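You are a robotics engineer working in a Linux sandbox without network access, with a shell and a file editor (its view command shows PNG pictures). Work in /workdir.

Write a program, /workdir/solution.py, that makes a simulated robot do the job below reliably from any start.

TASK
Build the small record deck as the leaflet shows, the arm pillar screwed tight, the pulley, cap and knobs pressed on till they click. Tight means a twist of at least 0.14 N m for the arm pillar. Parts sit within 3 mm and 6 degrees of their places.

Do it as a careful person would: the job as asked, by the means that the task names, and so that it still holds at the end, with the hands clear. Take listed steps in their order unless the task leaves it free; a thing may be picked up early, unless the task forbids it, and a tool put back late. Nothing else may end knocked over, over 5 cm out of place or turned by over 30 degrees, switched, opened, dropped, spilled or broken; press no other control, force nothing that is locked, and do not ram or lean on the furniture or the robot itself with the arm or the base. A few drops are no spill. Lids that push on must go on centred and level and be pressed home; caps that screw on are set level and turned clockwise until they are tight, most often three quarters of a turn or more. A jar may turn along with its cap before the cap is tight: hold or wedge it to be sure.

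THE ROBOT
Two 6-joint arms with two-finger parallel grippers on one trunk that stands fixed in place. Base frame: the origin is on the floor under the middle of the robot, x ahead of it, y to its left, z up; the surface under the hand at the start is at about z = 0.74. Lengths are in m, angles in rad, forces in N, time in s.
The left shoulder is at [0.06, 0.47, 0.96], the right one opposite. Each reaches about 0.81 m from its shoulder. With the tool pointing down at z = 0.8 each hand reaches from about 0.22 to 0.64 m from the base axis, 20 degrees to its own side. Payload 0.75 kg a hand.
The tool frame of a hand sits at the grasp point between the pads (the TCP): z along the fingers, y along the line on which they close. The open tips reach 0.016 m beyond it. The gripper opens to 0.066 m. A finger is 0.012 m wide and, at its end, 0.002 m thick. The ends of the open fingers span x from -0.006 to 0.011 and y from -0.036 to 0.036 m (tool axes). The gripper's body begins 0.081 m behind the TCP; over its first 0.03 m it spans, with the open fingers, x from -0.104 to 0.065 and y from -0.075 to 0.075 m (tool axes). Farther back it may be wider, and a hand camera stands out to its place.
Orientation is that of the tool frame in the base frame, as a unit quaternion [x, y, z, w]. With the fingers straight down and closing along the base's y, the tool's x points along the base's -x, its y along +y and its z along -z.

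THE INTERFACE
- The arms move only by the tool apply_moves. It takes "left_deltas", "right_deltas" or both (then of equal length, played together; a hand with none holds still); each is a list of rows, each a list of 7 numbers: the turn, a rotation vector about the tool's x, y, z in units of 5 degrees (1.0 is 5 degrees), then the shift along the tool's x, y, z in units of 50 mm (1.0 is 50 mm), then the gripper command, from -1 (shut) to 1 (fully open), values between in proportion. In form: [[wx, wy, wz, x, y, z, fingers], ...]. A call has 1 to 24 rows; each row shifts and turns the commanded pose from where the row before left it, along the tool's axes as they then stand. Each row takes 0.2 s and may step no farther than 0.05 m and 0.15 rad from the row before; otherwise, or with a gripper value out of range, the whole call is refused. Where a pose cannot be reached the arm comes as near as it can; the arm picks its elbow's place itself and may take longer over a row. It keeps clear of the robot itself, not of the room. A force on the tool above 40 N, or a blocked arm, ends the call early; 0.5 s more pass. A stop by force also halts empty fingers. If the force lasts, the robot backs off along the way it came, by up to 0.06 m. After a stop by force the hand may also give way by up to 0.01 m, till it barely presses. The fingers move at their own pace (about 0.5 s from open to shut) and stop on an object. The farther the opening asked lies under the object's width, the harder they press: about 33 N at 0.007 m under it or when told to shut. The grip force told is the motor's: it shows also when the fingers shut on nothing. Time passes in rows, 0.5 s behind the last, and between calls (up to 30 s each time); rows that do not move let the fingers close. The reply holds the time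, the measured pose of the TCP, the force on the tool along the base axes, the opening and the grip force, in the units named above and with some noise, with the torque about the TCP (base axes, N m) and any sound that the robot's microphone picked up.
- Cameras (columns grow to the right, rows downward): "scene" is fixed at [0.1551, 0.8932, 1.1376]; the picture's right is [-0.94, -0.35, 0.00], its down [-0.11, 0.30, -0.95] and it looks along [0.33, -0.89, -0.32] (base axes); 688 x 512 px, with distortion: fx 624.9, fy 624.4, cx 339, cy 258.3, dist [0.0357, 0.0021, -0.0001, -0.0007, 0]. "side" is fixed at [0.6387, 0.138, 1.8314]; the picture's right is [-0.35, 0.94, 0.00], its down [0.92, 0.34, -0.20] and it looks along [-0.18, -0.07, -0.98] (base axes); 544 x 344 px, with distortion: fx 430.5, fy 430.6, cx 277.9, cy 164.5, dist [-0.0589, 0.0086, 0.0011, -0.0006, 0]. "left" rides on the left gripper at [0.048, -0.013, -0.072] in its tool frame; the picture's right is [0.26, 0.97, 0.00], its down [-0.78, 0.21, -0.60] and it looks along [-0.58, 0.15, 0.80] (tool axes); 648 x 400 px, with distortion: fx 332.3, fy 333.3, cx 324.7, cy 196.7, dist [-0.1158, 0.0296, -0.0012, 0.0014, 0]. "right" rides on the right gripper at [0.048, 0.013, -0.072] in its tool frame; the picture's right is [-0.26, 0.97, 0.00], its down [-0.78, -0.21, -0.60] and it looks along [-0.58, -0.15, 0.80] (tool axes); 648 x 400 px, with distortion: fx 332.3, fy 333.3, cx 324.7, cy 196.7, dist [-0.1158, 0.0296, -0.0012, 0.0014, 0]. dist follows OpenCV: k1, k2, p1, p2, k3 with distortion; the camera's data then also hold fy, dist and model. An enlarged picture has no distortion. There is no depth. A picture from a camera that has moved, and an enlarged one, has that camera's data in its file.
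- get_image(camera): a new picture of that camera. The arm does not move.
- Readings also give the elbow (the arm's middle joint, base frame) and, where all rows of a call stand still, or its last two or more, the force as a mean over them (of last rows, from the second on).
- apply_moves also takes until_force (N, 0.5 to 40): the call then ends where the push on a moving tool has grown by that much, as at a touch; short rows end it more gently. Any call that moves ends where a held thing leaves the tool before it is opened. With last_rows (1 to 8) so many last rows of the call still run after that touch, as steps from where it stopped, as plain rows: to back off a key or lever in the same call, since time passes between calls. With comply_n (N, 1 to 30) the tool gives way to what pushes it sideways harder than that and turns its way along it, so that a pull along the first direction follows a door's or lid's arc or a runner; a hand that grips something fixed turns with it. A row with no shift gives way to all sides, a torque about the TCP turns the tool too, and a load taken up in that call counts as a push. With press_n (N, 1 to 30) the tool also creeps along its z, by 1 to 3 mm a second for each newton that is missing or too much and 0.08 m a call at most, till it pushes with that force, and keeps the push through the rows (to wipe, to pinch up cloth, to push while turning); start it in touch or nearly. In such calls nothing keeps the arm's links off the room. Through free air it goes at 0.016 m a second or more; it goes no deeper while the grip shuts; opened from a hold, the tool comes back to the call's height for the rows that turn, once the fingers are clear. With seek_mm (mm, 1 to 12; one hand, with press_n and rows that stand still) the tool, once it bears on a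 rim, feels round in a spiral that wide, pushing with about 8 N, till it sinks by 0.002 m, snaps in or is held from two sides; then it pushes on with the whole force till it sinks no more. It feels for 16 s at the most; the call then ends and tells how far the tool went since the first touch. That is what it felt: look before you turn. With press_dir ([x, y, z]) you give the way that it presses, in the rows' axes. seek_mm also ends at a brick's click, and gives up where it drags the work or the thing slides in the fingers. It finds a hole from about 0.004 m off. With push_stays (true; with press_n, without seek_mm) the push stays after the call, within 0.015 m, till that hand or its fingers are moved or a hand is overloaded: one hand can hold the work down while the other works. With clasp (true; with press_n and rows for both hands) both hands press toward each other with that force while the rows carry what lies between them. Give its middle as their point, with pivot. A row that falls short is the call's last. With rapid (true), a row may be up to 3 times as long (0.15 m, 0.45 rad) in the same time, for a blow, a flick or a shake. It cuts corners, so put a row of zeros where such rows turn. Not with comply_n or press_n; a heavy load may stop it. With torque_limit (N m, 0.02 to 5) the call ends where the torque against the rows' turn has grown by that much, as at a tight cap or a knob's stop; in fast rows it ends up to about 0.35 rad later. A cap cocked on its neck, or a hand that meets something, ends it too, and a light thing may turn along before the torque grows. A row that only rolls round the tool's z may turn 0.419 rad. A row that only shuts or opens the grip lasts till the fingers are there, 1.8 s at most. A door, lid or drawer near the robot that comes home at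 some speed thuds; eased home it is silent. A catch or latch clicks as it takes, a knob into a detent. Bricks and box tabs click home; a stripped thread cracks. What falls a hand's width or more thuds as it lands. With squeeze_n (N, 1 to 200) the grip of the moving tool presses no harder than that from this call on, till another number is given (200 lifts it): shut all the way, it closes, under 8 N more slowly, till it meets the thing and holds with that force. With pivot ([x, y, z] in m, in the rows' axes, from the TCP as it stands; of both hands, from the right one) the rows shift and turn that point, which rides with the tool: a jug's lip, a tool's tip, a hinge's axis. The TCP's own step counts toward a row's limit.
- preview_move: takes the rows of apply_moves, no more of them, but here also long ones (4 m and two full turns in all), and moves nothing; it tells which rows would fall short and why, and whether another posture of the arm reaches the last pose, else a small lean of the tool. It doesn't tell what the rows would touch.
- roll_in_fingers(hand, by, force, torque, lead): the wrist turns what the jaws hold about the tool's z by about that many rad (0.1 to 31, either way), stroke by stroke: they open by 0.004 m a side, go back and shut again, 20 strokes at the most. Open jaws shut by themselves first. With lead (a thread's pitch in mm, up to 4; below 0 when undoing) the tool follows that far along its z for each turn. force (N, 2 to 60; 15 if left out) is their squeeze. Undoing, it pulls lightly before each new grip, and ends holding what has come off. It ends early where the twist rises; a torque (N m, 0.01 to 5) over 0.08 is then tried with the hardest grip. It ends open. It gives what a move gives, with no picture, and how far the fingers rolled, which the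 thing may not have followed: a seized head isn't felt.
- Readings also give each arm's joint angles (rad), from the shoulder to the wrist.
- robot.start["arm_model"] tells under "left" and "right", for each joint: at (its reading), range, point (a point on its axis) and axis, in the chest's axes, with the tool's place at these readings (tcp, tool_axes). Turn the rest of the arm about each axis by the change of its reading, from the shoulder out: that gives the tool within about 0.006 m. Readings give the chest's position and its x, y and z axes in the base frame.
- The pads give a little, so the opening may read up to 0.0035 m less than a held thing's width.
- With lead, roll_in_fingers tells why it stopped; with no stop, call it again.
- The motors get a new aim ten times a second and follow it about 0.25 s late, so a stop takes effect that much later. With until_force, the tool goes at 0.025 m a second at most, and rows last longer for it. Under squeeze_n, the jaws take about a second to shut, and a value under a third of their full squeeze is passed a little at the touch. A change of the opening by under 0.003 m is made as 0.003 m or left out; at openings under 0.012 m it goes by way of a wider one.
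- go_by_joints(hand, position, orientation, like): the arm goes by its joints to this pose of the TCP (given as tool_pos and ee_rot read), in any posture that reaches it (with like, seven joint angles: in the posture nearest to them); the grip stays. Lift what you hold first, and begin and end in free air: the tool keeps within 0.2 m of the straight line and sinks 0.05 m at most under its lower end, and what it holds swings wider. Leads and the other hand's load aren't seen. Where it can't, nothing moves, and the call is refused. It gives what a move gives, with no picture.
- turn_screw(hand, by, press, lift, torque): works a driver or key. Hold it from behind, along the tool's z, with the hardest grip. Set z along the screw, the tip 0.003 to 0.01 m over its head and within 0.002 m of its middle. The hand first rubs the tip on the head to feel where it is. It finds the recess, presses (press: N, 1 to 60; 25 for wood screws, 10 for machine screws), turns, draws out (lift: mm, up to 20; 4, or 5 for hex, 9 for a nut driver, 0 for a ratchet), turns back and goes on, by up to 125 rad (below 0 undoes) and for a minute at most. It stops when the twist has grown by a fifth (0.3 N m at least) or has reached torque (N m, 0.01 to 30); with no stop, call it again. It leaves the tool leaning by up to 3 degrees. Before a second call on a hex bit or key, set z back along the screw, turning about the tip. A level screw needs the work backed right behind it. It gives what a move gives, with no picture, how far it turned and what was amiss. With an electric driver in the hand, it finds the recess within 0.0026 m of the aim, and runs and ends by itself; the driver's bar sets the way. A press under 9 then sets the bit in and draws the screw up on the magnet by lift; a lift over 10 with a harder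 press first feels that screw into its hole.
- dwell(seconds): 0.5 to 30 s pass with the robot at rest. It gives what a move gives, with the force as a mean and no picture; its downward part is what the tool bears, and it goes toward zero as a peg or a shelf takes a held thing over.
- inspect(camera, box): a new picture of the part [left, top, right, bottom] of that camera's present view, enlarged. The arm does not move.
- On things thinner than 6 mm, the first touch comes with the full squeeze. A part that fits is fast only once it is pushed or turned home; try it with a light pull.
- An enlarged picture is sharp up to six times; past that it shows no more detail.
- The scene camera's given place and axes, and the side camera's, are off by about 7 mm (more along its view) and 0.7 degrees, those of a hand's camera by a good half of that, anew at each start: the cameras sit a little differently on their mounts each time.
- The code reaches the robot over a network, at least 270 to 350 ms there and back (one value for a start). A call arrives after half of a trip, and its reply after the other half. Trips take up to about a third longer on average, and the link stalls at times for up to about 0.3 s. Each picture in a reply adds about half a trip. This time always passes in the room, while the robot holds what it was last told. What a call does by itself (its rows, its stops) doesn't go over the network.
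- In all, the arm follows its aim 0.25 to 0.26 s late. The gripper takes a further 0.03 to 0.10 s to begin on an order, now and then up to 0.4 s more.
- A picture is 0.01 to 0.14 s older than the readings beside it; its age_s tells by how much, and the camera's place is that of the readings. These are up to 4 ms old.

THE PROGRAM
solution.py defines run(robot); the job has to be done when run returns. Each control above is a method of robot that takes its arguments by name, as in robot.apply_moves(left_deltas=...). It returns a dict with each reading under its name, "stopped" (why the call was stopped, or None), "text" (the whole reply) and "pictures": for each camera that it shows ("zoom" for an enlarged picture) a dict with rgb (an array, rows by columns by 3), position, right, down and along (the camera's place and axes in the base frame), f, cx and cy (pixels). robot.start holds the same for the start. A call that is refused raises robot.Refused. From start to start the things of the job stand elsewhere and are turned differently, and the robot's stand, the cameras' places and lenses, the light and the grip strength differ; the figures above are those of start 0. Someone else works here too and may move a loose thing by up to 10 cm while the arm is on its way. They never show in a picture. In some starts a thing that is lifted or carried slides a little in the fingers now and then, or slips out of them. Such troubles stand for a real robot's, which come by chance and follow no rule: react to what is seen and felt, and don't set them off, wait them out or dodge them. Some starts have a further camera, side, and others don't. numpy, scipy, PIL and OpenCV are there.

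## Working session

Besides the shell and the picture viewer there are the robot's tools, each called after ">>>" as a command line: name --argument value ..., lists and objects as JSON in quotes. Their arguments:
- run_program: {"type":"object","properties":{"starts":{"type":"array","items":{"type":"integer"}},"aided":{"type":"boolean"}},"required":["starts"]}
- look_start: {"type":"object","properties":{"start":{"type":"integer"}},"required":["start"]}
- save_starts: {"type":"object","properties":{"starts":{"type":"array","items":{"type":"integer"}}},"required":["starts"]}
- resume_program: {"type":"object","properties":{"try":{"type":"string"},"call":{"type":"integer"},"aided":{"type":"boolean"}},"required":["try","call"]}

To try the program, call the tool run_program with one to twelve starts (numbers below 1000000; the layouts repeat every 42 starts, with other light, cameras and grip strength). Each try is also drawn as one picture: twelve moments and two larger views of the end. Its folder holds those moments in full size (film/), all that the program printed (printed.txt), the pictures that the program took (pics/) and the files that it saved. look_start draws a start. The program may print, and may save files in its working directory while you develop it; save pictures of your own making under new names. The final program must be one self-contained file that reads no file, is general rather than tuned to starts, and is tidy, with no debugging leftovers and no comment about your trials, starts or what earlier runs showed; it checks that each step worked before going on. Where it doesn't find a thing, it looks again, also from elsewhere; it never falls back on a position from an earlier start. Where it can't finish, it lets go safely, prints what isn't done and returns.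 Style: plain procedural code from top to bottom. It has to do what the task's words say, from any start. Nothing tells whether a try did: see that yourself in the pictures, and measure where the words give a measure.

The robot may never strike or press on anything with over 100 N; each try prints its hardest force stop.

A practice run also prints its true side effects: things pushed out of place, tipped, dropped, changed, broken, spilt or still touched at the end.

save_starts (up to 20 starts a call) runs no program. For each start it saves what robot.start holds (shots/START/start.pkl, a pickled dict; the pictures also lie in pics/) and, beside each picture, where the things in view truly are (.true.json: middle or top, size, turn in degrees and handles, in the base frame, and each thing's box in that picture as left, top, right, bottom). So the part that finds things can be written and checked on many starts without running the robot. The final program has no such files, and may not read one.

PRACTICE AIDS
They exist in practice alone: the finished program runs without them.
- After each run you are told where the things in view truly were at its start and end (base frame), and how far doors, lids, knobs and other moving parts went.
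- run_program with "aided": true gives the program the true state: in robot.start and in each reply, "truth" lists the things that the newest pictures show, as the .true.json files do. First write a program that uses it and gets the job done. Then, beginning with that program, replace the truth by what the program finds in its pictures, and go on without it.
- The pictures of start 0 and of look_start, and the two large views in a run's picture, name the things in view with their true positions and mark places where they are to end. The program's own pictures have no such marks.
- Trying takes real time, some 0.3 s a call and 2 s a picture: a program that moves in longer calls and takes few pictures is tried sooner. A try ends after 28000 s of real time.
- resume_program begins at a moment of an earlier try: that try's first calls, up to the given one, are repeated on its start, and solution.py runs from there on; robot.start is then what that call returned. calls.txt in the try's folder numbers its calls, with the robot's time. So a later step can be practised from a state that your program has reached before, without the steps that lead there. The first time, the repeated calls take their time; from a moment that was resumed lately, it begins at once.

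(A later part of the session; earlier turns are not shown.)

```bash
cd /workdir && cat src/l_*.py src/g_*.py
```

```text
# ---------------------------------------------------------------- pressing and screwing

PRESSING_FORCES = (10, 14) + (17,) * 7 + (21,) * 8 + (25,) * 8
THREAD_PITCH = 1.25 * MM
TIGHT_TWIST = 0.14  # N m


def plan_press(part):
    """The arm and the tool pose for pressing on the middle of the part's top, and the point of the tips that does it."""
    top, ground = carry(pose_of(part), part.middle) + EZ * part.middle[2], ground_map(bodies([part]))
    ways, options = [(turn, tilt) for tilt in GRASP_TILTS[:10] for turn in np.arange(-0.9, 1, 0.3)], []
    for arm in S.arms:
        turns = [tool_turned(heading(top - arm.shoulder) + turn, tilt) for turn, tilt in ways]
        tips = [FINGER_TIP - EX * np.clip(30 * R[2, 0], -5, 5) * MM for R in turns]
        tools = np.array([frame(top - R @ tip, R) for R, tip in zip(turns, tips)])
        costs = tool_costs(arm, moved(tools, -EZ * 2 * MM), 0, ground, -EZ * 0.02) + [abs(turn) * tilt for turn, tilt in ways]
        options.append((costs.min(), arm, tools[costs.argmin()], tips[costs.argmin()]))
    cost, arm, tool, tip = min(options, key=lambda option: option[0])
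    if not np.isfinite(cost):
        raise Setback("it cannot be reached for pressing")
    return arm, tool, tip


def touch_top(arm, tool, tip):
    """Sets the shut finger tips lightly on the middle of the part's top."""
    go(arm, shifted(tool, EZ * 0.015))
    must(glide(arm, shifted(tool, EZ * 0.006), stride=0.008))
    close_in(arm, tool, tip, -EZ, 1 * MM, 0.8 * MM, 2.5 * MM)
    stalls = 0
    for _ in range(6):
        across, short = miss_of(arm, tool, tip, -EZ)
        must(nudge(arm, tip, 0.6 * across * (short > -0.5 * MM) - EZ * (max(short, 0) + 1.5 * MM), -EZ, free=False))
        stalls += short < 1 * MM and short - miss_of(arm, tool, tip, -EZ)[1] < 0.4 * MM
        note('touch', None, None, [], np.r_[force_on(arm), (carry(true_tool(arm), tip) - carry(tool, tip)) * 1000])
        if stalls > 1 or (short < 1 * MM and force_on(arm)[2] > 3.5):
            return


def rock_home(arm, tip, way):
    """Presses ever harder till there is a click. A part only clicks while it stands straight, and a slanted hand
    cocks it, so the tips rock it to and fro, less hard than would make them slip."""
    start, clicks = carry(true_tool(arm), tip), S.clicks
    outward, aside = unit((start - arm.shoulder) * (1, 1, 0)), np.zeros(3)
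    slant = true_tool(arm)[:3, 2] @ outward
    for force in PRESSING_FORCES:
        pressed = lean(arm, aside - EZ * force, tip)
        drift = (carry(true_tool(arm), tip) - start) * (1, 1, 0)
        note('press', None, None, [], np.r_[force, aside @ outward, force_on(arm), np.r_[drift @ outward, np.cross(outward, drift)[2], carry(true_tool(arm), tip)[2] - start[2]] * 1000, 0])
        if not pressed or S.clicks > clicks or norm(drift) > 4.5 * MM or norm(force_on(arm)) > 36:
            return
        aside = aside - 1000 * (drift - outward * (drift @ outward))
        if drift @ outward * way > 0.9 * MM or aside @ outward * way > (0.4 + 0.5 * slant * way) * force:
            aside, way = aside - outward * way * 7, -way
        elif force > PRESSING_FORCES[0]:
            aside = aside + outward * way * 3.5


def press_home(part):
    """Presses on the part's top with the shut finger tips; true if it has clicked."""
    arm, tool, tip = plan_press(part)
    arm.opening, clicks = 0, S.clicks
    touch_top(arm, tool, tip)
    rock_home(arm, tip, 1 if part.efforts % 2 else -1)
    lean(arm, np.zeros(3), tip)
    glide(arm, shifted(true_tool(arm), EZ * 0.015), free=False)
    loosen_plinth(0.7 * MM, 0.25 * DEG)
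    S.plinth_sure = False
    return S.clicks > clicks


def plan_stroke(part):
    """The grasp that lets a hand turn the mounted part farthest clockwise in one stroke."""
    pose, ground, count = pose_of(part), ground_map(bodies([part])), len(part.symmetries)
    pose = frame(pose[:3, 3])
    tools, best = pose @ part.symmetries[::-1] @ part.grasps.poses[:, None], None
    for arm in S.arms:
        costs = tool_costs(arm, tools.reshape(-1, 4, 4), part.grasps.widths[0] + FINGER_ROOM, ground, -EZ * 0.005)
        fine, joints = costs.reshape(-1, count) < 0.45, joints_for(arm, tools)
        linked = fine & np.roll(fine, -1, 1) & (np.abs(np.roll(joints, -1, 1) - joints).max(2) < 0.45)
        runs = np.cumprod([np.roll(linked, -n, 1) for n in range(count // 2)], axis=0).sum(0)
        worth = runs * (1.2 - tools[:, :, 2, 2] - 3 * part.grasps.costs[:, None])
        grasp, first = np.unravel_index(worth.argmax(), worth.shape)
        if runs[grasp, first] > 1 and (best is None or worth.max() > best.worth):
            best = SimpleNamespace(arm=arm, tool=tools[grasp, first], width=part.grasps.widths[0], room=FINGER_ROOM,
                                   part_in_hand=inv(tools[grasp, first]) @ pose, worth=worth.max(),
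                                   angle=runs[grasp, first] * 2 * np.pi / count)
    return best


def is_tight(twists):
    """Whether the twist lies well enough above that of the free turning: clearly, or after it had begun to rise."""
    rises = np.array(twists) - np.median(twists[:-2] + [0.04] * 3)
    return rises[-1] > TIGHT_TWIST + (0.03 if max(rises[-3:-1], default=0) > 0.1 else 0.07)


def screw_tight(part, short):
    """Turns the part clockwise, stroke by stroke, till the twist says that it is tight; false if it never does."""
    move, twists = plan_stroke(part), []
    if move is None:
        raise Setback("there is no room to turn it")
    note('stroke', part, None, [], (move.arm.name, move.angle / DEG, angle_between(move.tool[:3, 2], -EZ) / DEG))
    arm, S.plinth_sure, sinking = move.arm, False, THREAD_PITCH * move.angle / (2 * np.pi)
    angles = np.linspace(0, move.angle, 3 * int(np.ceil(move.angle / 0.8)) + 1)[1:]
    for _ in range(int((max(short, 0) + 1.5 * THREAD_PITCH) / sinking) + 1):
        grip(part, move)
        first, middle = shifted(true_tool(arm), -EZ * 1.5 * MM), (true_tool(arm) @ arm.grasp)[:3, 3]
        for piece_of_turn in np.reshape([reading_for(arm, turned_about(first, middle, -angle)) for angle in angles], (-1, 3, 6)):
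            must(follow(arm, piece_of_turn, free=False))
            twists.append(S.reading[arm.name + "_moment"][2])
            if is_tight(twists):
                break
        note('turn', part, None, [], (twists[-len(angles) // 3:], [(t['centre'], t['yaw']) for t in true_of('pillar')]))
        drift = np.r_[(true_tool(arm) @ arm.grasp)[:2, 3], middle[2] - sinking] - pose_of(part)[:3, 3]
        part.pose, move.tool = inv(plinth_pose()) @ shifted(pose_of(part), drift), shifted(move.tool, drift)
        let_go(arm)
        if is_tight(twists):
            break
    loosen_plinth(2.5 * MM, 1 * DEG)
    return is_tight(twists)


# ---------------------------------------------------------------- looking and calibrating

SIGHT_SLOPE = 27 * DEG  # The middle of what the fingers leave free, as an angle from the tool's axis.
CALIBRATION_VIEWS = ((0.3, 0, 0.6, 0), (0.27, -0.9, 0.5, 0.35), (0.24, -1.7, 0.3, 0.3), (0.22, 0, 0.95, 0),
                     (0.26, 0.9, 0.5, -0.35), (0.24, 1.7, 0.3, -0.3), (0.2, 0, 0.55, 0))
VIEW_SPREADS = np.r_[[0.3 * MM] * 3, [0.12 * DEG] * 3]


def tool_turned(azimuth, tilt, lean=0.0):
    """The tool's axes with the fingers tilted from straight down toward the azimuth and leant sideways."""
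    return rot(EZ * azimuth) @ rot(-EY * tilt) @ rot(EX * lean) @ np.diag([-1.0, 1, -1])


def outlook(arm, tool):
    """What the hand's camera would have before it with the tool at this pose."""
    view = SimpleNamespace(**vars(arm.lens), arm=arm, pan=np.eye(4), carried=[(fingers(arm.gap), np.eye(4))])
    view.carried += [(arm.held.shape, arm.grasp)] if arm.held else []
    place_view(view, tool)
    return view


def shot(arm, points=None):
    """A picture from a hand's camera: its whole view, or an enlarged part round these points."""
    view = outlook(arm, true_tool(arm))
    if points is None:
        picture = listen(S.robot.get_image(camera=arm.name))["pictures"][arm.name]
        arm.q = joints_at(arm, given_camera(picture) @ inv(arm.given_mount), arm.q)
    else:
        pixels, size = project(view, points)[0], np.array(view.rgb.shape[1::-1])
        half = size / 2 * np.clip((np.ptp(pixels, axis=0) / size).max() * 1.1 + 0.03, 0.25, 0.95)
        middle = np.clip((pixels.min(0) + pixels.max(0)) / 2, half, size - half)
        box = [int(value) for value in np.r_[middle - half, middle + half]]
        picture = listen(S.robot.inspect(camera=arm.name, box=box))["pictures"]["zoom"]
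        camera = chain(arm, arm.q)[0] @ arm.given_mount
        arm.q = joints_at(arm, frame(picture["position"], camera[:3, :3]) @ inv(arm.given_mount), arm.q)
        view.pan = frame(R=(inv(chain(arm, arm.q)[0] @ arm.given_mount) @ given_camera(picture))[:3, :3])
    view = SimpleNamespace(**{**vars(view), **vars(make_view(picture)), "q": arm.q})
    place_view(view, true_tool(arm))
    return view


def place_view(view, tool):
    view.tool, view.pose = tool, tool @ view.arm.mount @ view.pan
    view.blockers = [(shape, tool @ T) for shape, T in view.carried]


def facing(view, things):
    """The view with these further things hiding what lies behind them."""
    return SimpleNamespace(**{**vars(view), "blockers": view.blockers + things})


def fit_mount(arm, views):
    """Finds how the camera sits on the hand from its pictures of the open fingers."""
    views = [SimpleNamespace(**{**vars(view), "pose": arm.given_mount, "blockers": []}) for view in views]
    shape, eye = finger_edges(arm.gap), arm.given_mount[:3, 3]
    lever = np.eye(6)
    lever[:3, 3:] = np.cross(eye, np.eye(3))
    prior = lever.T @ stiffness(3 * MM, 0.25 * DEG) @ lever
    fits = [fit_pose(shape, frame(T[:3, 3]), views, prior, np.array([3, 2, 1, 0.7, 0.5, 0.3]) * MM, np.eye(4))
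            for view in views for _, T in shift_search(shape, np.eye(4), view, 10 * MM, 0.7 * MM, 2)]
    arm.mount = inv(max(fits, key=lambda fit: fit.score).pose) @ arm.given_mount


def sighting_slopes(arm, q, point):
    """How a thing at this point, seen from the hand, seems to shift and turn with each term of the calibration."""
    tool, axes, points = chain(arm, q + joint_errors(arm, q, S.calibration))
    joints = np.c_[np.cross(axes, point - points), axes].T
    turns = np.c_[np.cross(tool[:3, :3].T, point - tool[:3, 3]), tool[:3, :3].T].T
    slopes = np.zeros((6, len(S.calibration)))
    slopes[:, arm.state] = np.c_[joints, joints[:, 1:] * gravity_levers(arm, q),
                                 np.r_[tool[:3, :3], np.zeros((3, 3))], turns]
    return slopes


PLINTH_SLOPES = np.c_[np.zeros((6, 2 * len(ARM_SPREADS))), np.eye(6)[:, [0, 1, 2, 5]]]


def view_jitter(view, point):
    """The covariance that play in the joints adds to a pose measured from the hand."""
    lever = np.eye(6)
    lever[:3, 3:] = np.cross(point - view.tool[:3, 3], np.eye(3))
    return lever @ np.diag(VIEW_SPREADS ** 2) @ lever.T


def solve_calibration():
    """Fits the calibration to all sightings of the plinth; odd ones count for little."""
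    mean, prior = S.prior[0], np.linalg.inv(S.prior[1])
    for tolerance in (3000, 300, 30, 30):
        information, gradient = prior.copy(), prior @ (mean - S.calibration)
        for seen in S.sightings:
            miss = twist_between(plinth_pose(), true_tool(seen.arm, seen.q) @ seen.in_hand)
            slopes = PLINTH_SLOPES - sighting_slopes(seen.arm, seen.q, plinth_pose()[:3, 3])
            weighted = slopes.T @ seen.weight / (1 + miss @ seen.weight @ miss / tolerance)
            information, gradient = information + weighted @ slopes, gradient + weighted @ miss
        S.doubt = np.linalg.inv(information)
        S.calibration = S.calibration + S.doubt @ gradient


def loosen_plinth(shift, turn):
    """Allows for the plinth having been moved by about this much since it was last seen."""
    more = np.zeros(len(S.calibration))
    more[PLINTH_STATE] = shift, shift, 0, turn
    S.doubt = (S.doubt + S.doubt.T) / 2 + np.diag(more ** 2)
    S.prior, S.sightings = (S.calibration.copy(), S.doubt), []


def sight_plinth(view, things=(), least=0.42):
    """Fits the plinth in a view, feeds that into the calibration and lays the view where the plinth says it was."""
    shape, expected = SHAPES["plinth"], plinth_pose()
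    place_view(view, true_tool(view.arm, view.q))
    slopes, jitter = PLINTH_SLOPES - sighting_slopes(view.arm, view.q, expected[:3, 3]), view_jitter(view, expected[:3, 3])
    spread, clear = slopes @ S.doubt @ slopes.T + jitter, facing(view, list(things))
    fit = fit_near(shape, expected, clear, spread)
    if S.parts:
        note('plinth', None, fit, [clear], expected)
    if fit.score < least or fit.count < 60:
        return False
    free = fit_pose(shape, fit.pose, [clear], stiffness(10 * MM, 0.1), [0.3 * MM])
    S.sightings = [seen for seen in S.sightings if seen.rgb is not view.rgb] + [SimpleNamespace(
        arm=view.arm, q=view.q, rgb=view.rgb, in_hand=inv(view.tool) @ free.pose,
        weight=np.linalg.inv(np.linalg.inv(free.information) + jitter))]
    solve_calibration()
    place_view(view, plinth_pose() @ inv(fit.pose) @ view.tool)
    return True


def fit_near(shape, expected, view, spread):
    """The best fit of a shape whose pose is known to within this covariance, from several starting poses."""
    spread = (spread + spread.T) / 2
    prior, starts = np.linalg.inv(spread), [expected]
    levers = (shape.corners ** 2).sum(1)
    reach, farthest = np.sqrt(np.trace(spread[:3, :3]) + np.trace(spread[3:, 3:]) * np.array([levers.mean(), levers.max()]) / 2)
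    if farthest > 2.5 * MM:
        count = int(min(60, farthest / (0.5 * MM)))
        variances, axes = np.linalg.eigh(spread[3:, 3:])
        loosest = spread[:, 3:] @ axes[:, 2] / np.sqrt(variances[2])
        draws = np.random.default_rng(0).multivariate_normal(np.zeros(6), spread, count) * 0.7
        draws += np.outer(np.linspace(-2.5, 2.5, count) - draws[:, 3:] @ axes[:, 2] / np.sqrt(variances[2]), loosest)
        found = [hit for draw in draws for hit in shift_search(shape, nudged(expected, draw), view, 2 * reach, min(2 * MM, reach / 4))]
        starts += [T for _, T in sorted(found, key=lambda hit: -hit[0])[:6]]
    widths = np.array([w * MM for w in (4, 2.5, 1.5, 1, 0.7, 0.4, 0.3) if w * MM < 1.5 * reach + 0.5 * MM])
    fits = [fit_pose(shape, T, [view], prior, widths if T is expected else widths[widths < max(1.6 * MM, reach / 4)], expected)
            for T in starts]
    return max(fits, key=lambda fit: fit.score)


def search_plinth(view, tilt):
    """The best fit of the plinth wherever it stands in this view, whose axes may be off by about `tilt`."""
    shape, found = SHAPES["plinth"], []
    height = TABLE_HEIGHT + BOARD_THICKNESS + PLINTH_TOP
    for x in (0.42, 0.48, 0.54):
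        for y in (-0.15, -0.05, 0.05):
            for turn in np.arange(0, np.pi, 5 * DEG):
                found += shift_search(shape, frame((x, y, height), rot(EZ * turn)), view, 0.04, 4 * MM)
    widths, prior = np.array([8, 5, 3, 2, 1.2, 0.8, 0.5]) * MM, stiffness(0.03, (tilt, tilt, 0.1))
    fits = []
    for _, T in sorted(found, key=lambda hit: -hit[0])[:20]:
        for turn in (0, np.pi):
            flat = frame(on_level(view, project(view, T[:3, 3])[0], height)[0], rot(EZ * (heading(T[:3, 0]) + turn)))
            fits.append(fit_pose(shape, flat, [view], prior, widths))
    return max(fits, key=lambda fit: fit.score * min(1, fit.count / 200))


def viewpoint(arm, ground, target, distance, turn, slope, lean=0.0):
    """The free tool pose nearest to one that sees the target from this far, with the line of sight this far
    turned from the arm's own heading and sloped from the vertical."""
    outward, options = heading(target - arm.shoulder), []
    sight = np.array([-np.sin(SIGHT_SLOPE), 0, np.cos(SIGHT_SLOPE)])
    for more_turn in (0, -0.4, 0.4, -0.8, 0.8, -1.3, 1.3):
        for more_slope in np.arange(-0.3, 0.8, 0.1):
            for farther in (0, 0.03, 0.07):
                R = tool_turned(outward + turn + more_turn, slope + more_slope - SIGHT_SLOPE, lean)
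                T = frame(target - R @ (arm.mount[:3, 3] + sight * (distance + farther)), R)
                options.append((abs(more_turn) + 2 * abs(more_slope) + 10 * farther, T))
    poses = np.array([T for _, T in sorted(options, key=lambda option: option[0])])
    poses = poses[within_reach(arm, poses, 0.03)]
    poses = poses[clearance(ground, poses, hand_points(FULL_GAP)[0], ROOMY) > 0.012]
    return poses[0] if len(poses) else None


def look_from(arm, T, points=None):
    arm.opening = arm.opening if arm.held else FULL_GAP
    go(arm, T)
    return shot(arm, points)


def plinth_seen_by(camera):
    """Roughly where the plinth stands, wherever that is, as the scene camera or a hand's camera shows it."""
    for arm in S.arms:
        if arm.name == camera:
            return search_plinth(look_from(arm, viewpoint(arm, ground_map(bodies()), plinth_pose()[:3, 3], 0.38, 0, 0.6)), 0.06).pose
        park(arm)
    return search_plinth(make_view(S.robot.get_image(camera=camera)["pictures"][camera]), 0.012).pose


def start_up(robot):
    S.robot, S.reading, S.board, S.parts, S.arms = robot, robot.start, None, [], []
    S.random, S.clicks, S.plinth_sure = np.random.default_rng(0), 0, False
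    for n, name in enumerate(("left", "right")):
        arm = SimpleNamespace(name=name, shoulder=SHOULDERS[name], held=None, grasp=None, mishaps=0, opening=FULL_GAP,
                              state=slice(n * len(ARM_SPREADS), (n + 1) * len(ARM_SPREADS)))
        arm.lens = make_view(robot.start["pictures"][name])
        arm.given_mount = arm.mount = inv(read_tool(arm)) @ arm.lens.pose
        S.arms.append(arm)
    take_reading(robot.start)
    for arm in S.arms:
        arm.lag, arm.aim = USUAL_LAG.copy(), arm.q - USUAL_LAG - FRICTION_BAND / 2


def calibrate(camera):
    """Finds the plinth with this camera and then, from many views of it, how far each arm's readings are off."""
    height = TABLE_HEIGHT + BOARD_THICKNESS + PLINTH_TOP
    S.board, S.calibration = None, np.r_[np.zeros(2 * len(ARM_SPREADS)), 0.48, 0, height, 0]
    S.doubt = np.diag(np.r_[ARM_SPREADS, ARM_SPREADS, PLINTH_SPREADS] ** 2)
    coarse = plinth_seen_by(camera)
    S.calibration[PLINTH_STATE] = *coarse[:2, 3], height, heading(coarse[:3, 0])
    loosen_plinth(0, 0)
    views = []
    for arm in S.arms[::-1]:
        poses = [viewpoint(arm, ground_map(bodies()), plinth_pose()[:3, 3], *way) for way in CALIBRATION_VIEWS]
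        own = [look_from(arm, T) for T in poses if T is not None]
        fit_mount(arm, own)
        views += own
        for view in own:
            sight_plinth(view)
    scores = [sum(fit_pose(SHAPES["plinth"], plinth_pose() @ turn, [view], stiffness(1 * MM, 0.005), [1 * MM, 0.5 * MM]).score
                  for view in views) for turn in (np.eye(4), END_FOR_END)]
    if scores[1] > scores[0]:
        for state in (S.calibration, S.prior[0]):
            state[-1] += np.pi
        S.sightings = []
    seen_by = [view.arm.name for view in views if sight_plinth(view)]
    note('calibrated', None, None, [], (scores, len(seen_by)))
    if min(seen_by.count(arm.name) for arm in S.arms) < 3:
        raise Setback("the plinth cannot be found")
    return views


def fit_board(views, starts):
    views = [facing(view, [(SHAPES["plinth"], plinth_pose())]) for view in views]
    prior, widths = stiffness((0.05, 0.05, 0.002), (0.001, 0.001, 0.03)), np.array([16, 10, 6, 3, 1.5, 0.8]) * MM
    best = max((fit_pose(BOARD, T, views, prior, widths, spacing=12) for T in starts), key=lambda fit: fit.score).pose
    S.board = frame(best[:3, 3], rot(EZ * heading(best[:3, 0])))


def shown(view, points):
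    pixels, depth = project(view, points)
    seen = in_picture(view, pixels) & (depth > 0.02)
    seen[seen] = unblocked(view, points[seen])
    return seen


def survey(points, earlier=()):
    """Takes pictures till, with the earlier ones, they show each of these points from near and from several sides."""
    ground, things, options = ground_map(bodies()), bodies()[2:], []

    def covered(view):
        pixels = project(view, points)[0]
        return shown(facing(view, things), points) & in_picture(view, pixels, 30) & (
            np.linalg.norm(points - view.pose[:3, 3], axis=1) < 0.34)

    for target in points[np.unique(np.round(points[:, :2] / 0.09), axis=0, return_index=True)[1]]:
        for arm in S.arms:
            for turn in (-0.8, 0, 0.8) if norm((target - arm.shoulder)[:2]) < 0.72 and not arm.held else ():
                T = viewpoint(arm, ground, target, 0.23, turn + S.random.uniform(-0.2, 0.2), 0.4)
                options += [] if T is None else [(arm, T, covered(outlook(arm, T)))]
    counts, chosen = sum((covered(view) for view in earlier), np.zeros(len(points))), []
    while options:
        gains = [(0.3 ** counts)[seen & (counts < 3)].sum() for _, _, seen in options]
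        if max(gains) < min(3.0, 0.03 * len(points)):
            break
        chosen.append(options.pop(int(np.argmax(gains))))
        counts += chosen[-1][2]
    views = []
    for arm in sorted(S.arms, key=lambda arm: -np.abs(arm.q - PARKED).max()):
        poses = [T for own, T, _ in chosen if own is arm]
        while poses:
            nearest = np.argmin([np.abs((reading_for(arm, T) - arm.q) * (4, 3, 3, 1, 1, 1)).max() for T in poses])
            views.append(look_from(arm, poses.pop(nearest)))
            sight_plinth(views[-1], things[1:])
    return views


def table_points(margin=0.06):
    """Points a little above the ground, on the board and this far beyond its ends."""
    x, y = np.meshgrid(*[np.arange(-half, half + MM, 0.02) for half in (0.39 + margin, 0.17 + margin / 3)])
    points = carry(S.board, np.c_[x.ravel(), y.ravel(), 0 * x.ravel()])
    points[:, 2] = height_at(fixed_ground(), points) + 8 * MM
    return points


def look_round(camera):
    """Calibrates the arms, finds the board and returns views of all that lies round it."""
    views = calibrate(camera)
    under = shifted(frame(plinth_pose()[:3, 3], rot(EZ * -np.pi / 2)), -EZ * PLINTH_TOP)
    fit_board(views, [shifted(under, (x, y, 0)) for x in (-0.06, -0.02, 0.02, 0.06) for y in (-0.06, -0.02, 0.02, 0.06)])
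    views += survey(table_points(), views)
    fit_board(views, [S.board])
    return views
```

```bash
cd /workdir && cat src/h_*.py src/i_*.py src/m_*.py
```

```text
# ---------------------------------------------------------------- the parts, their places and the ways to hold them
# A grip is (middle, closing axis, width) in the part's frame. A grasp is a tool pose in that frame. A stance is a way
# in which the part can lie on level ground.

UPRIGHT, INVERTED, LYING, SIDEWAYS = np.eye(3), rot(EX * np.pi), rot(EX * np.pi / 2), rot(EY * np.pi / 2)
GRASP_TILTS = np.array([0, 10, 18, 25, 32, 38, 42, 45, 48, 54, 65, 78, 90]) * DEG
PAD_POINTS = np.array([(3, 0, 4), (3.3, 0, 8), (3.6, 0, 11)]) * MM
FINGER_ROOM = 12 * MM
PEDESTAL = cylinder(20, -12, 0, "green")  # The tone arm waits on a stand as wide as its hub; the fingers must stay above it.


def grasps_of(solids, grips):
    grasps = []
    tilts = np.unique(wrap(np.r_[GRASP_TILTS, -GRASP_TILTS, np.pi - GRASP_TILTS, np.pi + GRASP_TILTS]).round(6))
    for middle, closing, width in grips:
        points = hand_points(width * MM + FINGER_ROOM / 2)[0]
        first = -EY if abs(closing[2]) > 0.5 else -EZ
        for tilt in tilts if closing[2] == 0 else [0]:
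            along = rot(closing * tilt) @ first
            R = np.c_[np.cross(closing, along), closing, along]
            for shallow, pad in enumerate(PAD_POINTS):
                T = frame(np.array(middle) * MM - R @ pad, R)
                if not hidden(solids, carry(T, points), T[:3, 3] - 5 * along, -0.7 * MM).any():
                    grasps.append((T, width * MM, 0.06 * shallow ** 1.5))
    poses, widths, costs = (np.array(column) for column in zip(*grasps))
    return SimpleNamespace(poses=poses, widths=widths, costs=costs)


def make_part(name, label, colour, seat, depth, grips, stances, turns=36, two_faced=False, base=None, way=-EZ, mouth=(0, 0, 0),
              fastening=None):
    """`seat` is the part's final pose in the frame of its base (a part's name, or else the plinth). It gets there by
    sliding `depth` millimetres along `way`, `mouth` first. It looks the same after any of `turns` equal turns."""
    shape = SHAPES[name]
    middle = (shape.corners.min(0) + shape.corners.max(0)) / 2
    symmetries = [frame(R=rot(EZ * 2 * np.pi * n / turns)) for n in range(turns)]
    if two_faced:
        symmetries += [T @ frame(2 * middle, INVERTED) for T in symmetries]
    grasps = grasps_of(shape.solids + (PEDESTAL.solids if name == "arm" else []), grips)
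    return SimpleNamespace(
        name=name, label=label, colour=colour, core=max(shape.solids, key=lambda solid: np.ptp(solid.corners, axis=0).prod()),
        shape=shape, middle=middle, skin=skin(shape, (8 if name == "platter" else 5) * MM), seat=seat, depth=depth * MM,
        radius=np.linalg.norm(shape.corners - middle, axis=1).max(), grasps=grasps, stances=stances,
        symmetries=np.array(symmetries), round=turns > 4, two_faced=two_faced, base=base, way=way, mouth=np.array(mouth) * MM,
        fastening=fastening, stands=name not in ("spindle", "rest"), level=way[2] == 0,
        pose=None, mounted=False, fastened=False, done=False, last_seen=None, not_at=[], places=None, move=None,
        mishaps=np.zeros((2, len(grasps.poses))), clicks=0, efforts=0, doubts=0, vain_searches=0)


def seat_at(place, height=0, R=None):
    return frame((np.array(place) + EZ * height) * MM, R)


def round_grips(height, width, length):
    return [((0, 0, height), EY, width)] + [((0, 0, length / 2), way, length) for way in (EZ, -EZ)]


def both_ways(middle, closing, width):
    return [(middle, closing, width), (middle, -closing, width)]


def list_parts():
    """The parts in the leaflet's order."""
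    any_way = (UPRIGHT, INVERTED, LYING)
    box_ways = (UPRIGHT, SIDEWAYS, SIDEWAYS.T, INVERTED, LYING, LYING.T)
    hub_grips = [grip for turn in (-22, 0, 22) for grip in both_ways((0, 0, 11), rot(EZ * turn * DEG) @ EX, 22)]
    return [
        make_part("pulley", "motor pulley", "brass", seat_at(MOTOR_SHAFT, 1.5), 9.5, round_grips(9, 14, 15), any_way,
                  fastening="click"),
        make_part("idler", "idler wheel", "red", seat_at(IDLER_POST, 3.2), 13, round_grips(7.5, 40, 12), (UPRIGHT, LYING),
                  two_faced=True),
        make_part("spindle", "spindle", "metal", seat_at(BEARING, -22), 22, [((0, 0, 34), EY, 28)], (LYING, UPRIGHT)),
        make_part("platter", "platter", "cork", seat_at(BEARING, 4), 26, [((0, 0, 30), EY, 37)], (UPRIGHT,), mouth=(0, 0, 16)),
        make_part("rest", "arm rest", "cream", seat_at(SOCKET, -13), 13, [((0, 0, 31), EX, 18), ((0, 0, 31), EY, 12)],
                  (LYING, SIDEWAYS, UPRIGHT), turns=2),
        make_part("pillar", "arm pillar", "black", seat_at(STUD, 0.2), 13.8, [((0, 0, 14), EY, 26)], (UPRIGHT, LYING),
                  fastening="screw"),
        make_part("arm", "tone arm", "metal", seat_at(STUD, 24.2), 25, hub_grips, (UPRIGHT,), turns=1),
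        make_part("cap", "pivot cap", "orange", seat_at((0, 0, 16)), 9, round_grips(8, 19, 14), any_way, base="arm",
                  fastening="click"),
        make_part("headshell", "headshell", "black", seat_at((0, -115.5, -6.8)), 13, both_ways((0, -3, 14), EX, 16), box_ways,
                  turns=1, base="arm", way=EY, mouth=(0, 15, 14)),
        make_part("counterweight", "counterweight", "metal", seat_at((0, 25.5, 8), R=LYING.T), 23.5,
                  [((0, 0, 0), EY, 24), ((0, 0, 0), EZ, 18)], (LYING, UPRIGHT), two_faced=True, base="arm", way=-EY,
                  mouth=(0, 0, -9)),
        make_part("weight", "record weight", "brass", seat_at((0, 0, 34)), 10, round_grips(9, 40, 16), any_way, base="platter"),
        *[make_part("knob", label, "cream", seat_at(shaft, 2), 10, round_grips(9, 22, 16), any_way, fastening="click")
          for label, shaft in zip(("speed knob", "volume knob"), KNOB_SHAFTS)]]


def part_named(name):
    return next(part for part in S.parts if part.name == name)


def base_pose(part):
    return plinth_pose() if part.base is None else pose_of(part_named(part.base))


def run_in(part):
    """The straight move that takes the part from clear of its seat into it."""
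    return base_pose(part)[:3, :3] @ part.way * (part.depth + 0.008)


def resting(part, R, place):
    """The part's pose when it lies turned like this with its middle over a place on the ground."""
    return frame(place - np.r_[(R @ part.middle)[:2], (part.shape.corners @ R[2]).min()], R)


def headings(part, stance, count):
    """The stance turned about the vertical, as far as that makes a difference."""
    return [stance] if part.round and abs(stance[2, 2]) > 0.9 else [
        rot(EZ * 2 * np.pi * n / count) @ stance for n in range(count)]


# ---------------------------------------------------------------- planning
# A part goes to its seat in one grasp, or by way of put-downs that let it change hands or be turned over.

BACK_OFF, LIFT = 0.035, 0.04
FAIR_COST = 1.2


def list_liberties():
    """Ways of bending a grasp in a tight place, the mildest first: (cost, change of the tool's pose, finger room)."""
    pad = frame(PAD_POINTS[1])
    turns = [(0, np.zeros(3))] + [(angle / 12, axis * angle * side * DEG) for side in (-1, 1)
                                  for axis, angle in ((EX, 10), (EZ, 14), (EX, 18), (EX, 26))]
    return sorted([(cost + 0.2 * abs(aside) + 0.2 * back + 0.05 * (12 - room),
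                    frame((aside * MM, 0, -back * MM)) @ pad @ frame(R=rot(turn)) @ inv(pad), room * MM)
                   for cost, turn in turns for aside in (0, -2.5, 2.5) for back in (0, 2.5) for room in (12, 6)],
                  key=lambda liberty: liberty[0])


LIBERTIES = list_liberties()


def reach_margin(arm, T):
    q = joints_for(arm, T) - S.calibration[arm.state][:6]
    return np.minimum(q - JOINT_LOW, JOINT_HIGH - q).min(-1)


def moved(poses, shifts):
    poses = poses.copy()
    poses[..., :3, 3] += shifts
    return poses


def tool_costs(arm, tools, gap, ground, approach):
    """What speaks against each of these tool poses, which the held part reaches by the move `approach`."""
    costs, live = np.full(len(tools), np.inf), np.flatnonzero(tools[:, 2, 2] < -0.35)
    stages = np.array([tools[live], moved(tools[live], -BACK_OFF * tools[live, :3, 2]), moved(tools[live], -approach)])
    margin = np.minimum(reach_margin(arm, stages).min(0), reach_margin(arm, moved(stages[2], EZ * 0.01)))
    points, maps = hand_points(gap)
    good = margin > 0
    for every in (12, 1):
        good[good] = clearance(ground, stages[:, good], points[::every], maps[::every]).min(0) > 0.3 * MM
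    free = clearance(ground, stages[:, good], points, maps + 1).min(0)
    costs[live[good]] = (0.25 * (1 + stages[0, good, 2, 2]) + 4 * np.clip(0.25 - margin[good], 0, None) ** 2
                         + np.interp(free, np.array([-20, -2, 0, 3]) * MM, (1.0, 0.6, 0.2, 0))
                         + 0.02 * np.abs(joints_for(arm, stages[0, good])[:, 5]))
    return costs


def grasp_costs(part, grasps, pose, ground, approach=-EZ * LIFT, liberty=LIBERTIES[0]):
    """For each arm and grasp: the least cost of holding the part at this pose, and the tool pose that has it."""
    tools = pose @ part.symmetries @ (grasps.poses @ liberty[1])[:, None]
    costs = np.zeros((len(S.arms),) + tools.shape[:2])
    for n, arm in enumerate(S.arms):
        for width in set(grasps.widths):
            alike = tools[grasps.widths == width]
            costs[n, grasps.widths == width] = tool_costs(
                arm, alike.reshape(-1, 4, 4), width + liberty[2], ground, approach).reshape(alike.shape[:2])
    return costs.min(2) + liberty[0], tools[np.arange(len(tools)), costs.argmin(2)]


def seat_costs(part, grasps, ground):
    costs, tools = grasp_costs(part, grasps, base_pose(part) @ part.seat, ground, run_in(part))
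    return 2 * costs, tools


def free_spots(part, ground):
    """Level places with room for the part, first those that both arms reach best."""
    spots = []
    for height in (S.board[2, 3], plinth_pose()[2, 3]):
        room = cv2.distanceTransform((np.abs(ground[EXACT] - height) < 0.7 * MM).astype(np.uint8), cv2.DIST_L2, 5) * MM
        grid = np.argwhere(room[::8, ::8] > min(part.radius, 0.04) + 0.008) * 8
        spots.append(np.c_[grid * MM + MAP_CORNER, np.full(len(grid), height), np.minimum(room[tuple(grid.T)], 0.07)])
    spots, chosen = np.vstack(spots), []
    if not len(spots):
        raise Setback("there is no room to put it down")
    distances = np.array([np.linalg.norm(spots[:, :2] - arm.shoulder[:2], axis=1) for arm in S.arms])
    for unease in [distances.max(0)] * 4 + [np.abs(own - 0.5) for own in distances] * 2:
        unease = unease - 1.5 * spots[:, 3]
        for spot in chosen:
            unease = unease + (np.linalg.norm(spots[:, :3] - spot, axis=1) < 0.05)
        chosen.append(spots[unease.argmin(), :3])
    return chosen


def stop_overs(part, ground):
    """The poses in which the part may be set down, each with the cost of getting from there to the seat, and that
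    cost for each arm and grasp with the part in the hand."""
    places = []
    for spot in free_spots(part, ground):
        for stance in part.stances:
            for R in headings(part, stance, 12) if stance is not UPRIGHT or part.stands else []:
                pose = resting(part, R, spot)
                if clearance(ground, pose, part.skin, ROOMY) > -5 * MM:
                    places.append(SimpleNamespace(pose=pose, risk=1.3 if part.round and abs(R[2, 2]) < 0.5 else 1.0,
                                                  costs=grasp_costs(part, part.grasps, pose, ground)[0]))
    ahead = seat_costs(part, part.grasps, ground)[0]
    for _ in range(4):
        for place in places:
            place.ahead = place.risk + (place.costs + ahead + part.grasps.costs).min()
            ahead = np.minimum(ahead, place.costs + place.ahead)
    return places, ahead


def plan_pick(part, to_seat=True):
    """The arm, tool pose and grasp with which the best way to the seat begins, or else just the easiest;
    None if there is no way."""
    ground, pose, best = ground_map(bodies([part])), pose_of(part), None
    ahead, places = (seat_costs(part, part.grasps, ground)[0], None) if to_seat else (0 * part.mishaps, [])
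    if not np.isfinite(ahead).any():
        return None
    for liberty in LIBERTIES:
        start, tools = grasp_costs(part, part.grasps, pose, ground, run_in(part) if part.mounted else -EZ * LIFT, liberty)
        start = start + part.grasps.costs + part.mishaps
        if places is None and (start + ahead).min() > FAIR_COST:
            places, ahead = stop_overs(part, ground)
        n, grasp = np.unravel_index((start + ahead).argmin(), ahead.shape)
        if (start + ahead)[n, grasp] < (best.cost if best else np.inf):
            held = inv(tools[n, grasp] @ inv(liberty[1])) @ pose
            best = SimpleNamespace(arm=S.arms[n], tool=tools[n, grasp], grasp=grasp, part_in_hand=held, width=part.grasps.widths[grasp],
                                   room=liberty[2], cost=(start + ahead)[n, grasp], own_cost=start[n, grasp], places=places)
        if best and best.own_cost < liberty[0] + 0.6:
            break
    return best


def plan_place(arm, places):
    """Where the held part goes next: the tool's pose, and whether that is at the part's seat. None if nowhere."""
    part, n, ground = arm.held, S.arms.index(arm), ground_map(bodies())
    grasps = SimpleNamespace(poses=inv(arm.grasp)[None], widths=np.array([arm.gap]))
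    costs, tools = seat_costs(part, grasps, ground)
    options = [(costs[n, 0], tools[n, 0], True)]
    if costs[n, 0] > FAIR_COST:
        for place in places or stop_overs(part, ground)[0]:
            costs, tools = grasp_costs(part, grasps, place.pose, ground)
            options.append((costs[n, 0] + min(place.ahead, 20), tools[n, 0], False))
    cost, tool, final = min(options, key=lambda option: option[0])
    return (tool, final) if np.isfinite(cost) else None


# ---------------------------------------------------------------- making room
# Where the plinth stands so that a part or its seat is out of reach, it is drawn aside by one of its bare posts.

FEET = np.array([(x, y, 0) for x in (-122, 122) for y in (-82, 82)]) * MM
MOST_SHIFT, MOST_TURN = 0.04, 20 * DEG
POST = SimpleNamespace(symmetries=np.array([np.eye(4), END_FOR_END]),
                       grasps=grasps_of(cylinder(3, -10, 0, "metal").solids, [((0, 0, -3.5), EX, 6)]))


def place_plinth(pose):
    S.calibration[PLINTH_STATE] = *pose[:3, 3], heading(pose[:3, 0])


def dragged(pose, post, shift):
    """The plinth's pose after this point of it has been drawn along, with its four feet sliding."""
    for _ in range(8):
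        lever = pose[:3, :3] @ post
        turn = np.cross(lever, shift / 8)[2] / (FEET[0] @ FEET[0] + lever @ lever)
        pose = shifted(turned_about(pose, carry(pose, post), turn), shift / 8)
    return pose


def overhang(pose):
    """How far the outermost foot of the plinth would stand beyond the board's edge."""
    return (np.abs(carry(inv(S.board) @ pose, FEET)) - BOARD.corners.max(0))[:, :2].max()


def possible_drags():
    """The ways of drawing the plinth that a hand can make, which leave it on the board, clear of all else
    and near where it first stood."""
    pose, ground = plinth_pose(), ground_map(bodies())
    floor = ground_map(bodies()[:2] + [(part.shape, part.pose) for part in S.parts if part.pose is not None and not part.mounted])
    outline_points, drags = skin(SimpleNamespace(solids=SHAPES["plinth"].solids[:1]), 5 * MM), []
    for part in S.parts:
        post = part.seat[:3, 3] + EZ * part.depth
        for angle in np.arange(0, 2 * np.pi, np.pi / 8) if part.name in ("idler", "pillar", "knob") and not part.mounted else ():
            way = rot(EZ * angle) @ EX
            costs, tools = grasp_costs(POST, POST.grasps, frame(carry(pose, post), rot(EZ * angle)), ground)
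            for distance in np.arange(0.01, 0.085, 0.01):
                end = dragged(pose, post, way * distance)
                change = twist_between(S.first_plinth, end)
                reached = [np.where(reach_margin(arm, moved(own, way * (distance + 0.01))) > 0.05, 0, np.inf)
                           for arm, own in zip(S.arms, tools)]
                efforts = costs + POST.grasps.costs + reached
                if (not np.isfinite(efforts).any() or norm(change[:2]) > MOST_SHIFT or abs(change[5]) > MOST_TURN
                        or overhang(end) > max(overhang(pose), -0.01)
                        or height_at(floor[ROOMY], carry(end, outline_points)).max() > S.board[2, 3] + 6 * MM):
                    break
                n, grasp = np.unravel_index(efforts.argmin(), efforts.shape)
                drags.append(SimpleNamespace(arm=S.arms[n], tool=inv(pose) @ tools[n, grasp], post=post, way=way,
                                             distance=distance, end=end, cost=efforts.min() + 4 * distance))
    return drags


def awkwardness(part, plinth):
    """How hard the part would be to take up and to seat with the plinth at this pose."""
    now = plinth_pose()
    place_plinth(plinth)
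    ground = ground_map(bodies([part]))
    cost = seat_costs(part, part.grasps, ground)[0].min()
    if np.isfinite(cost):
        cost += min(grasp_costs(part, part.grasps, pose_of(part), ground, liberty=liberty)[0].min() for liberty in LIBERTIES[:40:8])
    place_plinth(now)
    return cost


def drag_plinth(drag):
    arm, point = drag.arm, PAD_POINTS[1]
    arm.width = POST.grasps.widths[0]
    arm.opening = arm.width + FINGER_ROOM
    go(arm, backed(plinth_pose() @ drag.tool, BACK_OFF))
    sight_plinth(shot(arm), mounted_things())
    reach_for(arm, plinth_pose() @ drag.tool, FINGER_ROOM)
    set_fingers(arm, 0)
    start, force, S.plinth_sure = true_tool(arm), 6, False
    goal, short = shifted(start, drag.way * drag.distance), drag.distance
    for _ in range(40):
        aim = reading_for(arm, shifted(goal, -drag.way * max(short - 6 * MM, 0))) + strain_for(arm, drag.way * force, point)
        if short < 2 * MM or force > 26 or arm.gap < 2 * MM or not follow(arm, np.array([aim] * 2), free=False):
            break
        short, before = miss_of(arm, goal, point, drag.way)[1], short
        force += 2.5 * (before - short < 2 * MM)
        note('drag', None, None, [], np.r_[force, short * 1000, miss_of(arm, goal, point, drag.way)[0] * 1000, force_on(arm), arm.gap * 1000])
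    place_plinth(dragged(plinth_pose(), drag.post, (carry(true_tool(arm), point) - carry(start, point)) * (1, 1, 0)))
    loosen_plinth(5 * MM, 2 * DEG)
    let_go(arm)
    find_plinth()


def make_room(part):
    costs = [(drag.cost + 2 * awkwardness(part, drag.end), drag) for drag in possible_drags()]
    cost, drag = min(costs, key=lambda pair: pair[0], default=(np.inf, None))
    if not np.isfinite(cost):
        raise Setback("no hand can bring it to its place")
    note('room', part, None, [], (drag.arm.name, drag.post, drag.way, drag.distance, drag.cost, cost))
    drag_plinth(drag)
```

```bash
cd /workdir && cat lg; ls runs | tail -12; grep -h SETBACK runs/028_*/log.txt | cut -c1-200; for d in runs/028_*; do echo $d $(wc -l < $d/calls.txt); done
```

```text
#!/bin/bash
# lg RUN FROM_TAG TO_TAG [extra-exclude-regex]
awk "/CHECKPOINT $2/{f=1} /CHECKPOINT $3/{if(f&&n++)exit} f{n++;print}" /workdir/runs/$1/log.txt | egrep -v "${4:-zzzz}" | sed -E 's/ +/ /g; s/np.float64//g; s/merit 0.00 //; s/plinth plinth/plinth/; s/^ ?([0-9]+) [0-9]+ /\1 /; s/\[ /[/g; s/ \]/]/g' | cut -c1-${W:-150}
026_start12
026_start13
026_start3
026_start7
027_start7
028_start10
028_start13
028_start14
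028_start15
028_start16
028_start18
028_start19
 190  612 #109 SETBACK plinth  motor pulley: something is in the way
 235  760 #149 SETBACK plinth  motor pulley: it did not go on
 327  979 #237 SETBACK plinth  motor pulley: something is in the way
 730 1890 #552 SETBACK plinth  arm pillar: it did not go on
 766 1967 #579 SETBACK plinth  arm pillar: it did not go on
 802 2038 #606 SETBACK plinth  arm pillar: it did not go on
1293 3606 #922 SETBACK plinth  headshell: something is in the way
 997 2659 #666 SETBACK plinth  counterweight: it is no longer where it was
1071 2846 #718 SETBACK plinth  counterweight: a pose is out of the arm's reach
1072 2862 #719 SETBACK plinth  counterweight: the arm was stopped
1073 2875 #720 SETBACK plinth  counterweight: the arm was stopped
1074 2889 #721 SETBACK plinth  counterweight: the arm was stopped
1075 2896 #722 SETBACK plinth  counterweight: the arm was stopped
1090 2937 #727 SETBACK plinth  counterweight: the plinth cannot be found
1102 2972 #732 SETBACK plinth  counterweight: the plinth cannot be found
1114 3008 #737 SETBACK plinth  counterweight: the plinth cannot be found
1126 3045 #742 SETBACK plinth  counterweight: the plinth cannot be found
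1338 3607 #842 SETBACK plinth  counterweight: it is no longer where it was
 534 1671 #326 SETBACK plinth  arm pillar: the plinth is not where it was
 760 2080 #517 SETBACK plinth  record weight: the arm was stopped
 606 1793 #405 SETBACK plinth  record weight: it is no longer where it was
 768 2176 #540 SETBACK plinth  volume knob: the fingers have missed it
runs/028_start10 1590
runs/028_start13 1340
runs/028_start14 968
runs/028_start15 851
runs/028_start16 850
runs/028_start18 783
runs/028_start19 866
```

```bash
cd /workdir && W=170 ./lg runs/028_start10 5pillar 6arm 'close|plinth' | head -120
```

```text
awk: fatal: cannot open file `/workdir/runs/runs/028_start10/log.txt' for reading: No such file or directory
```

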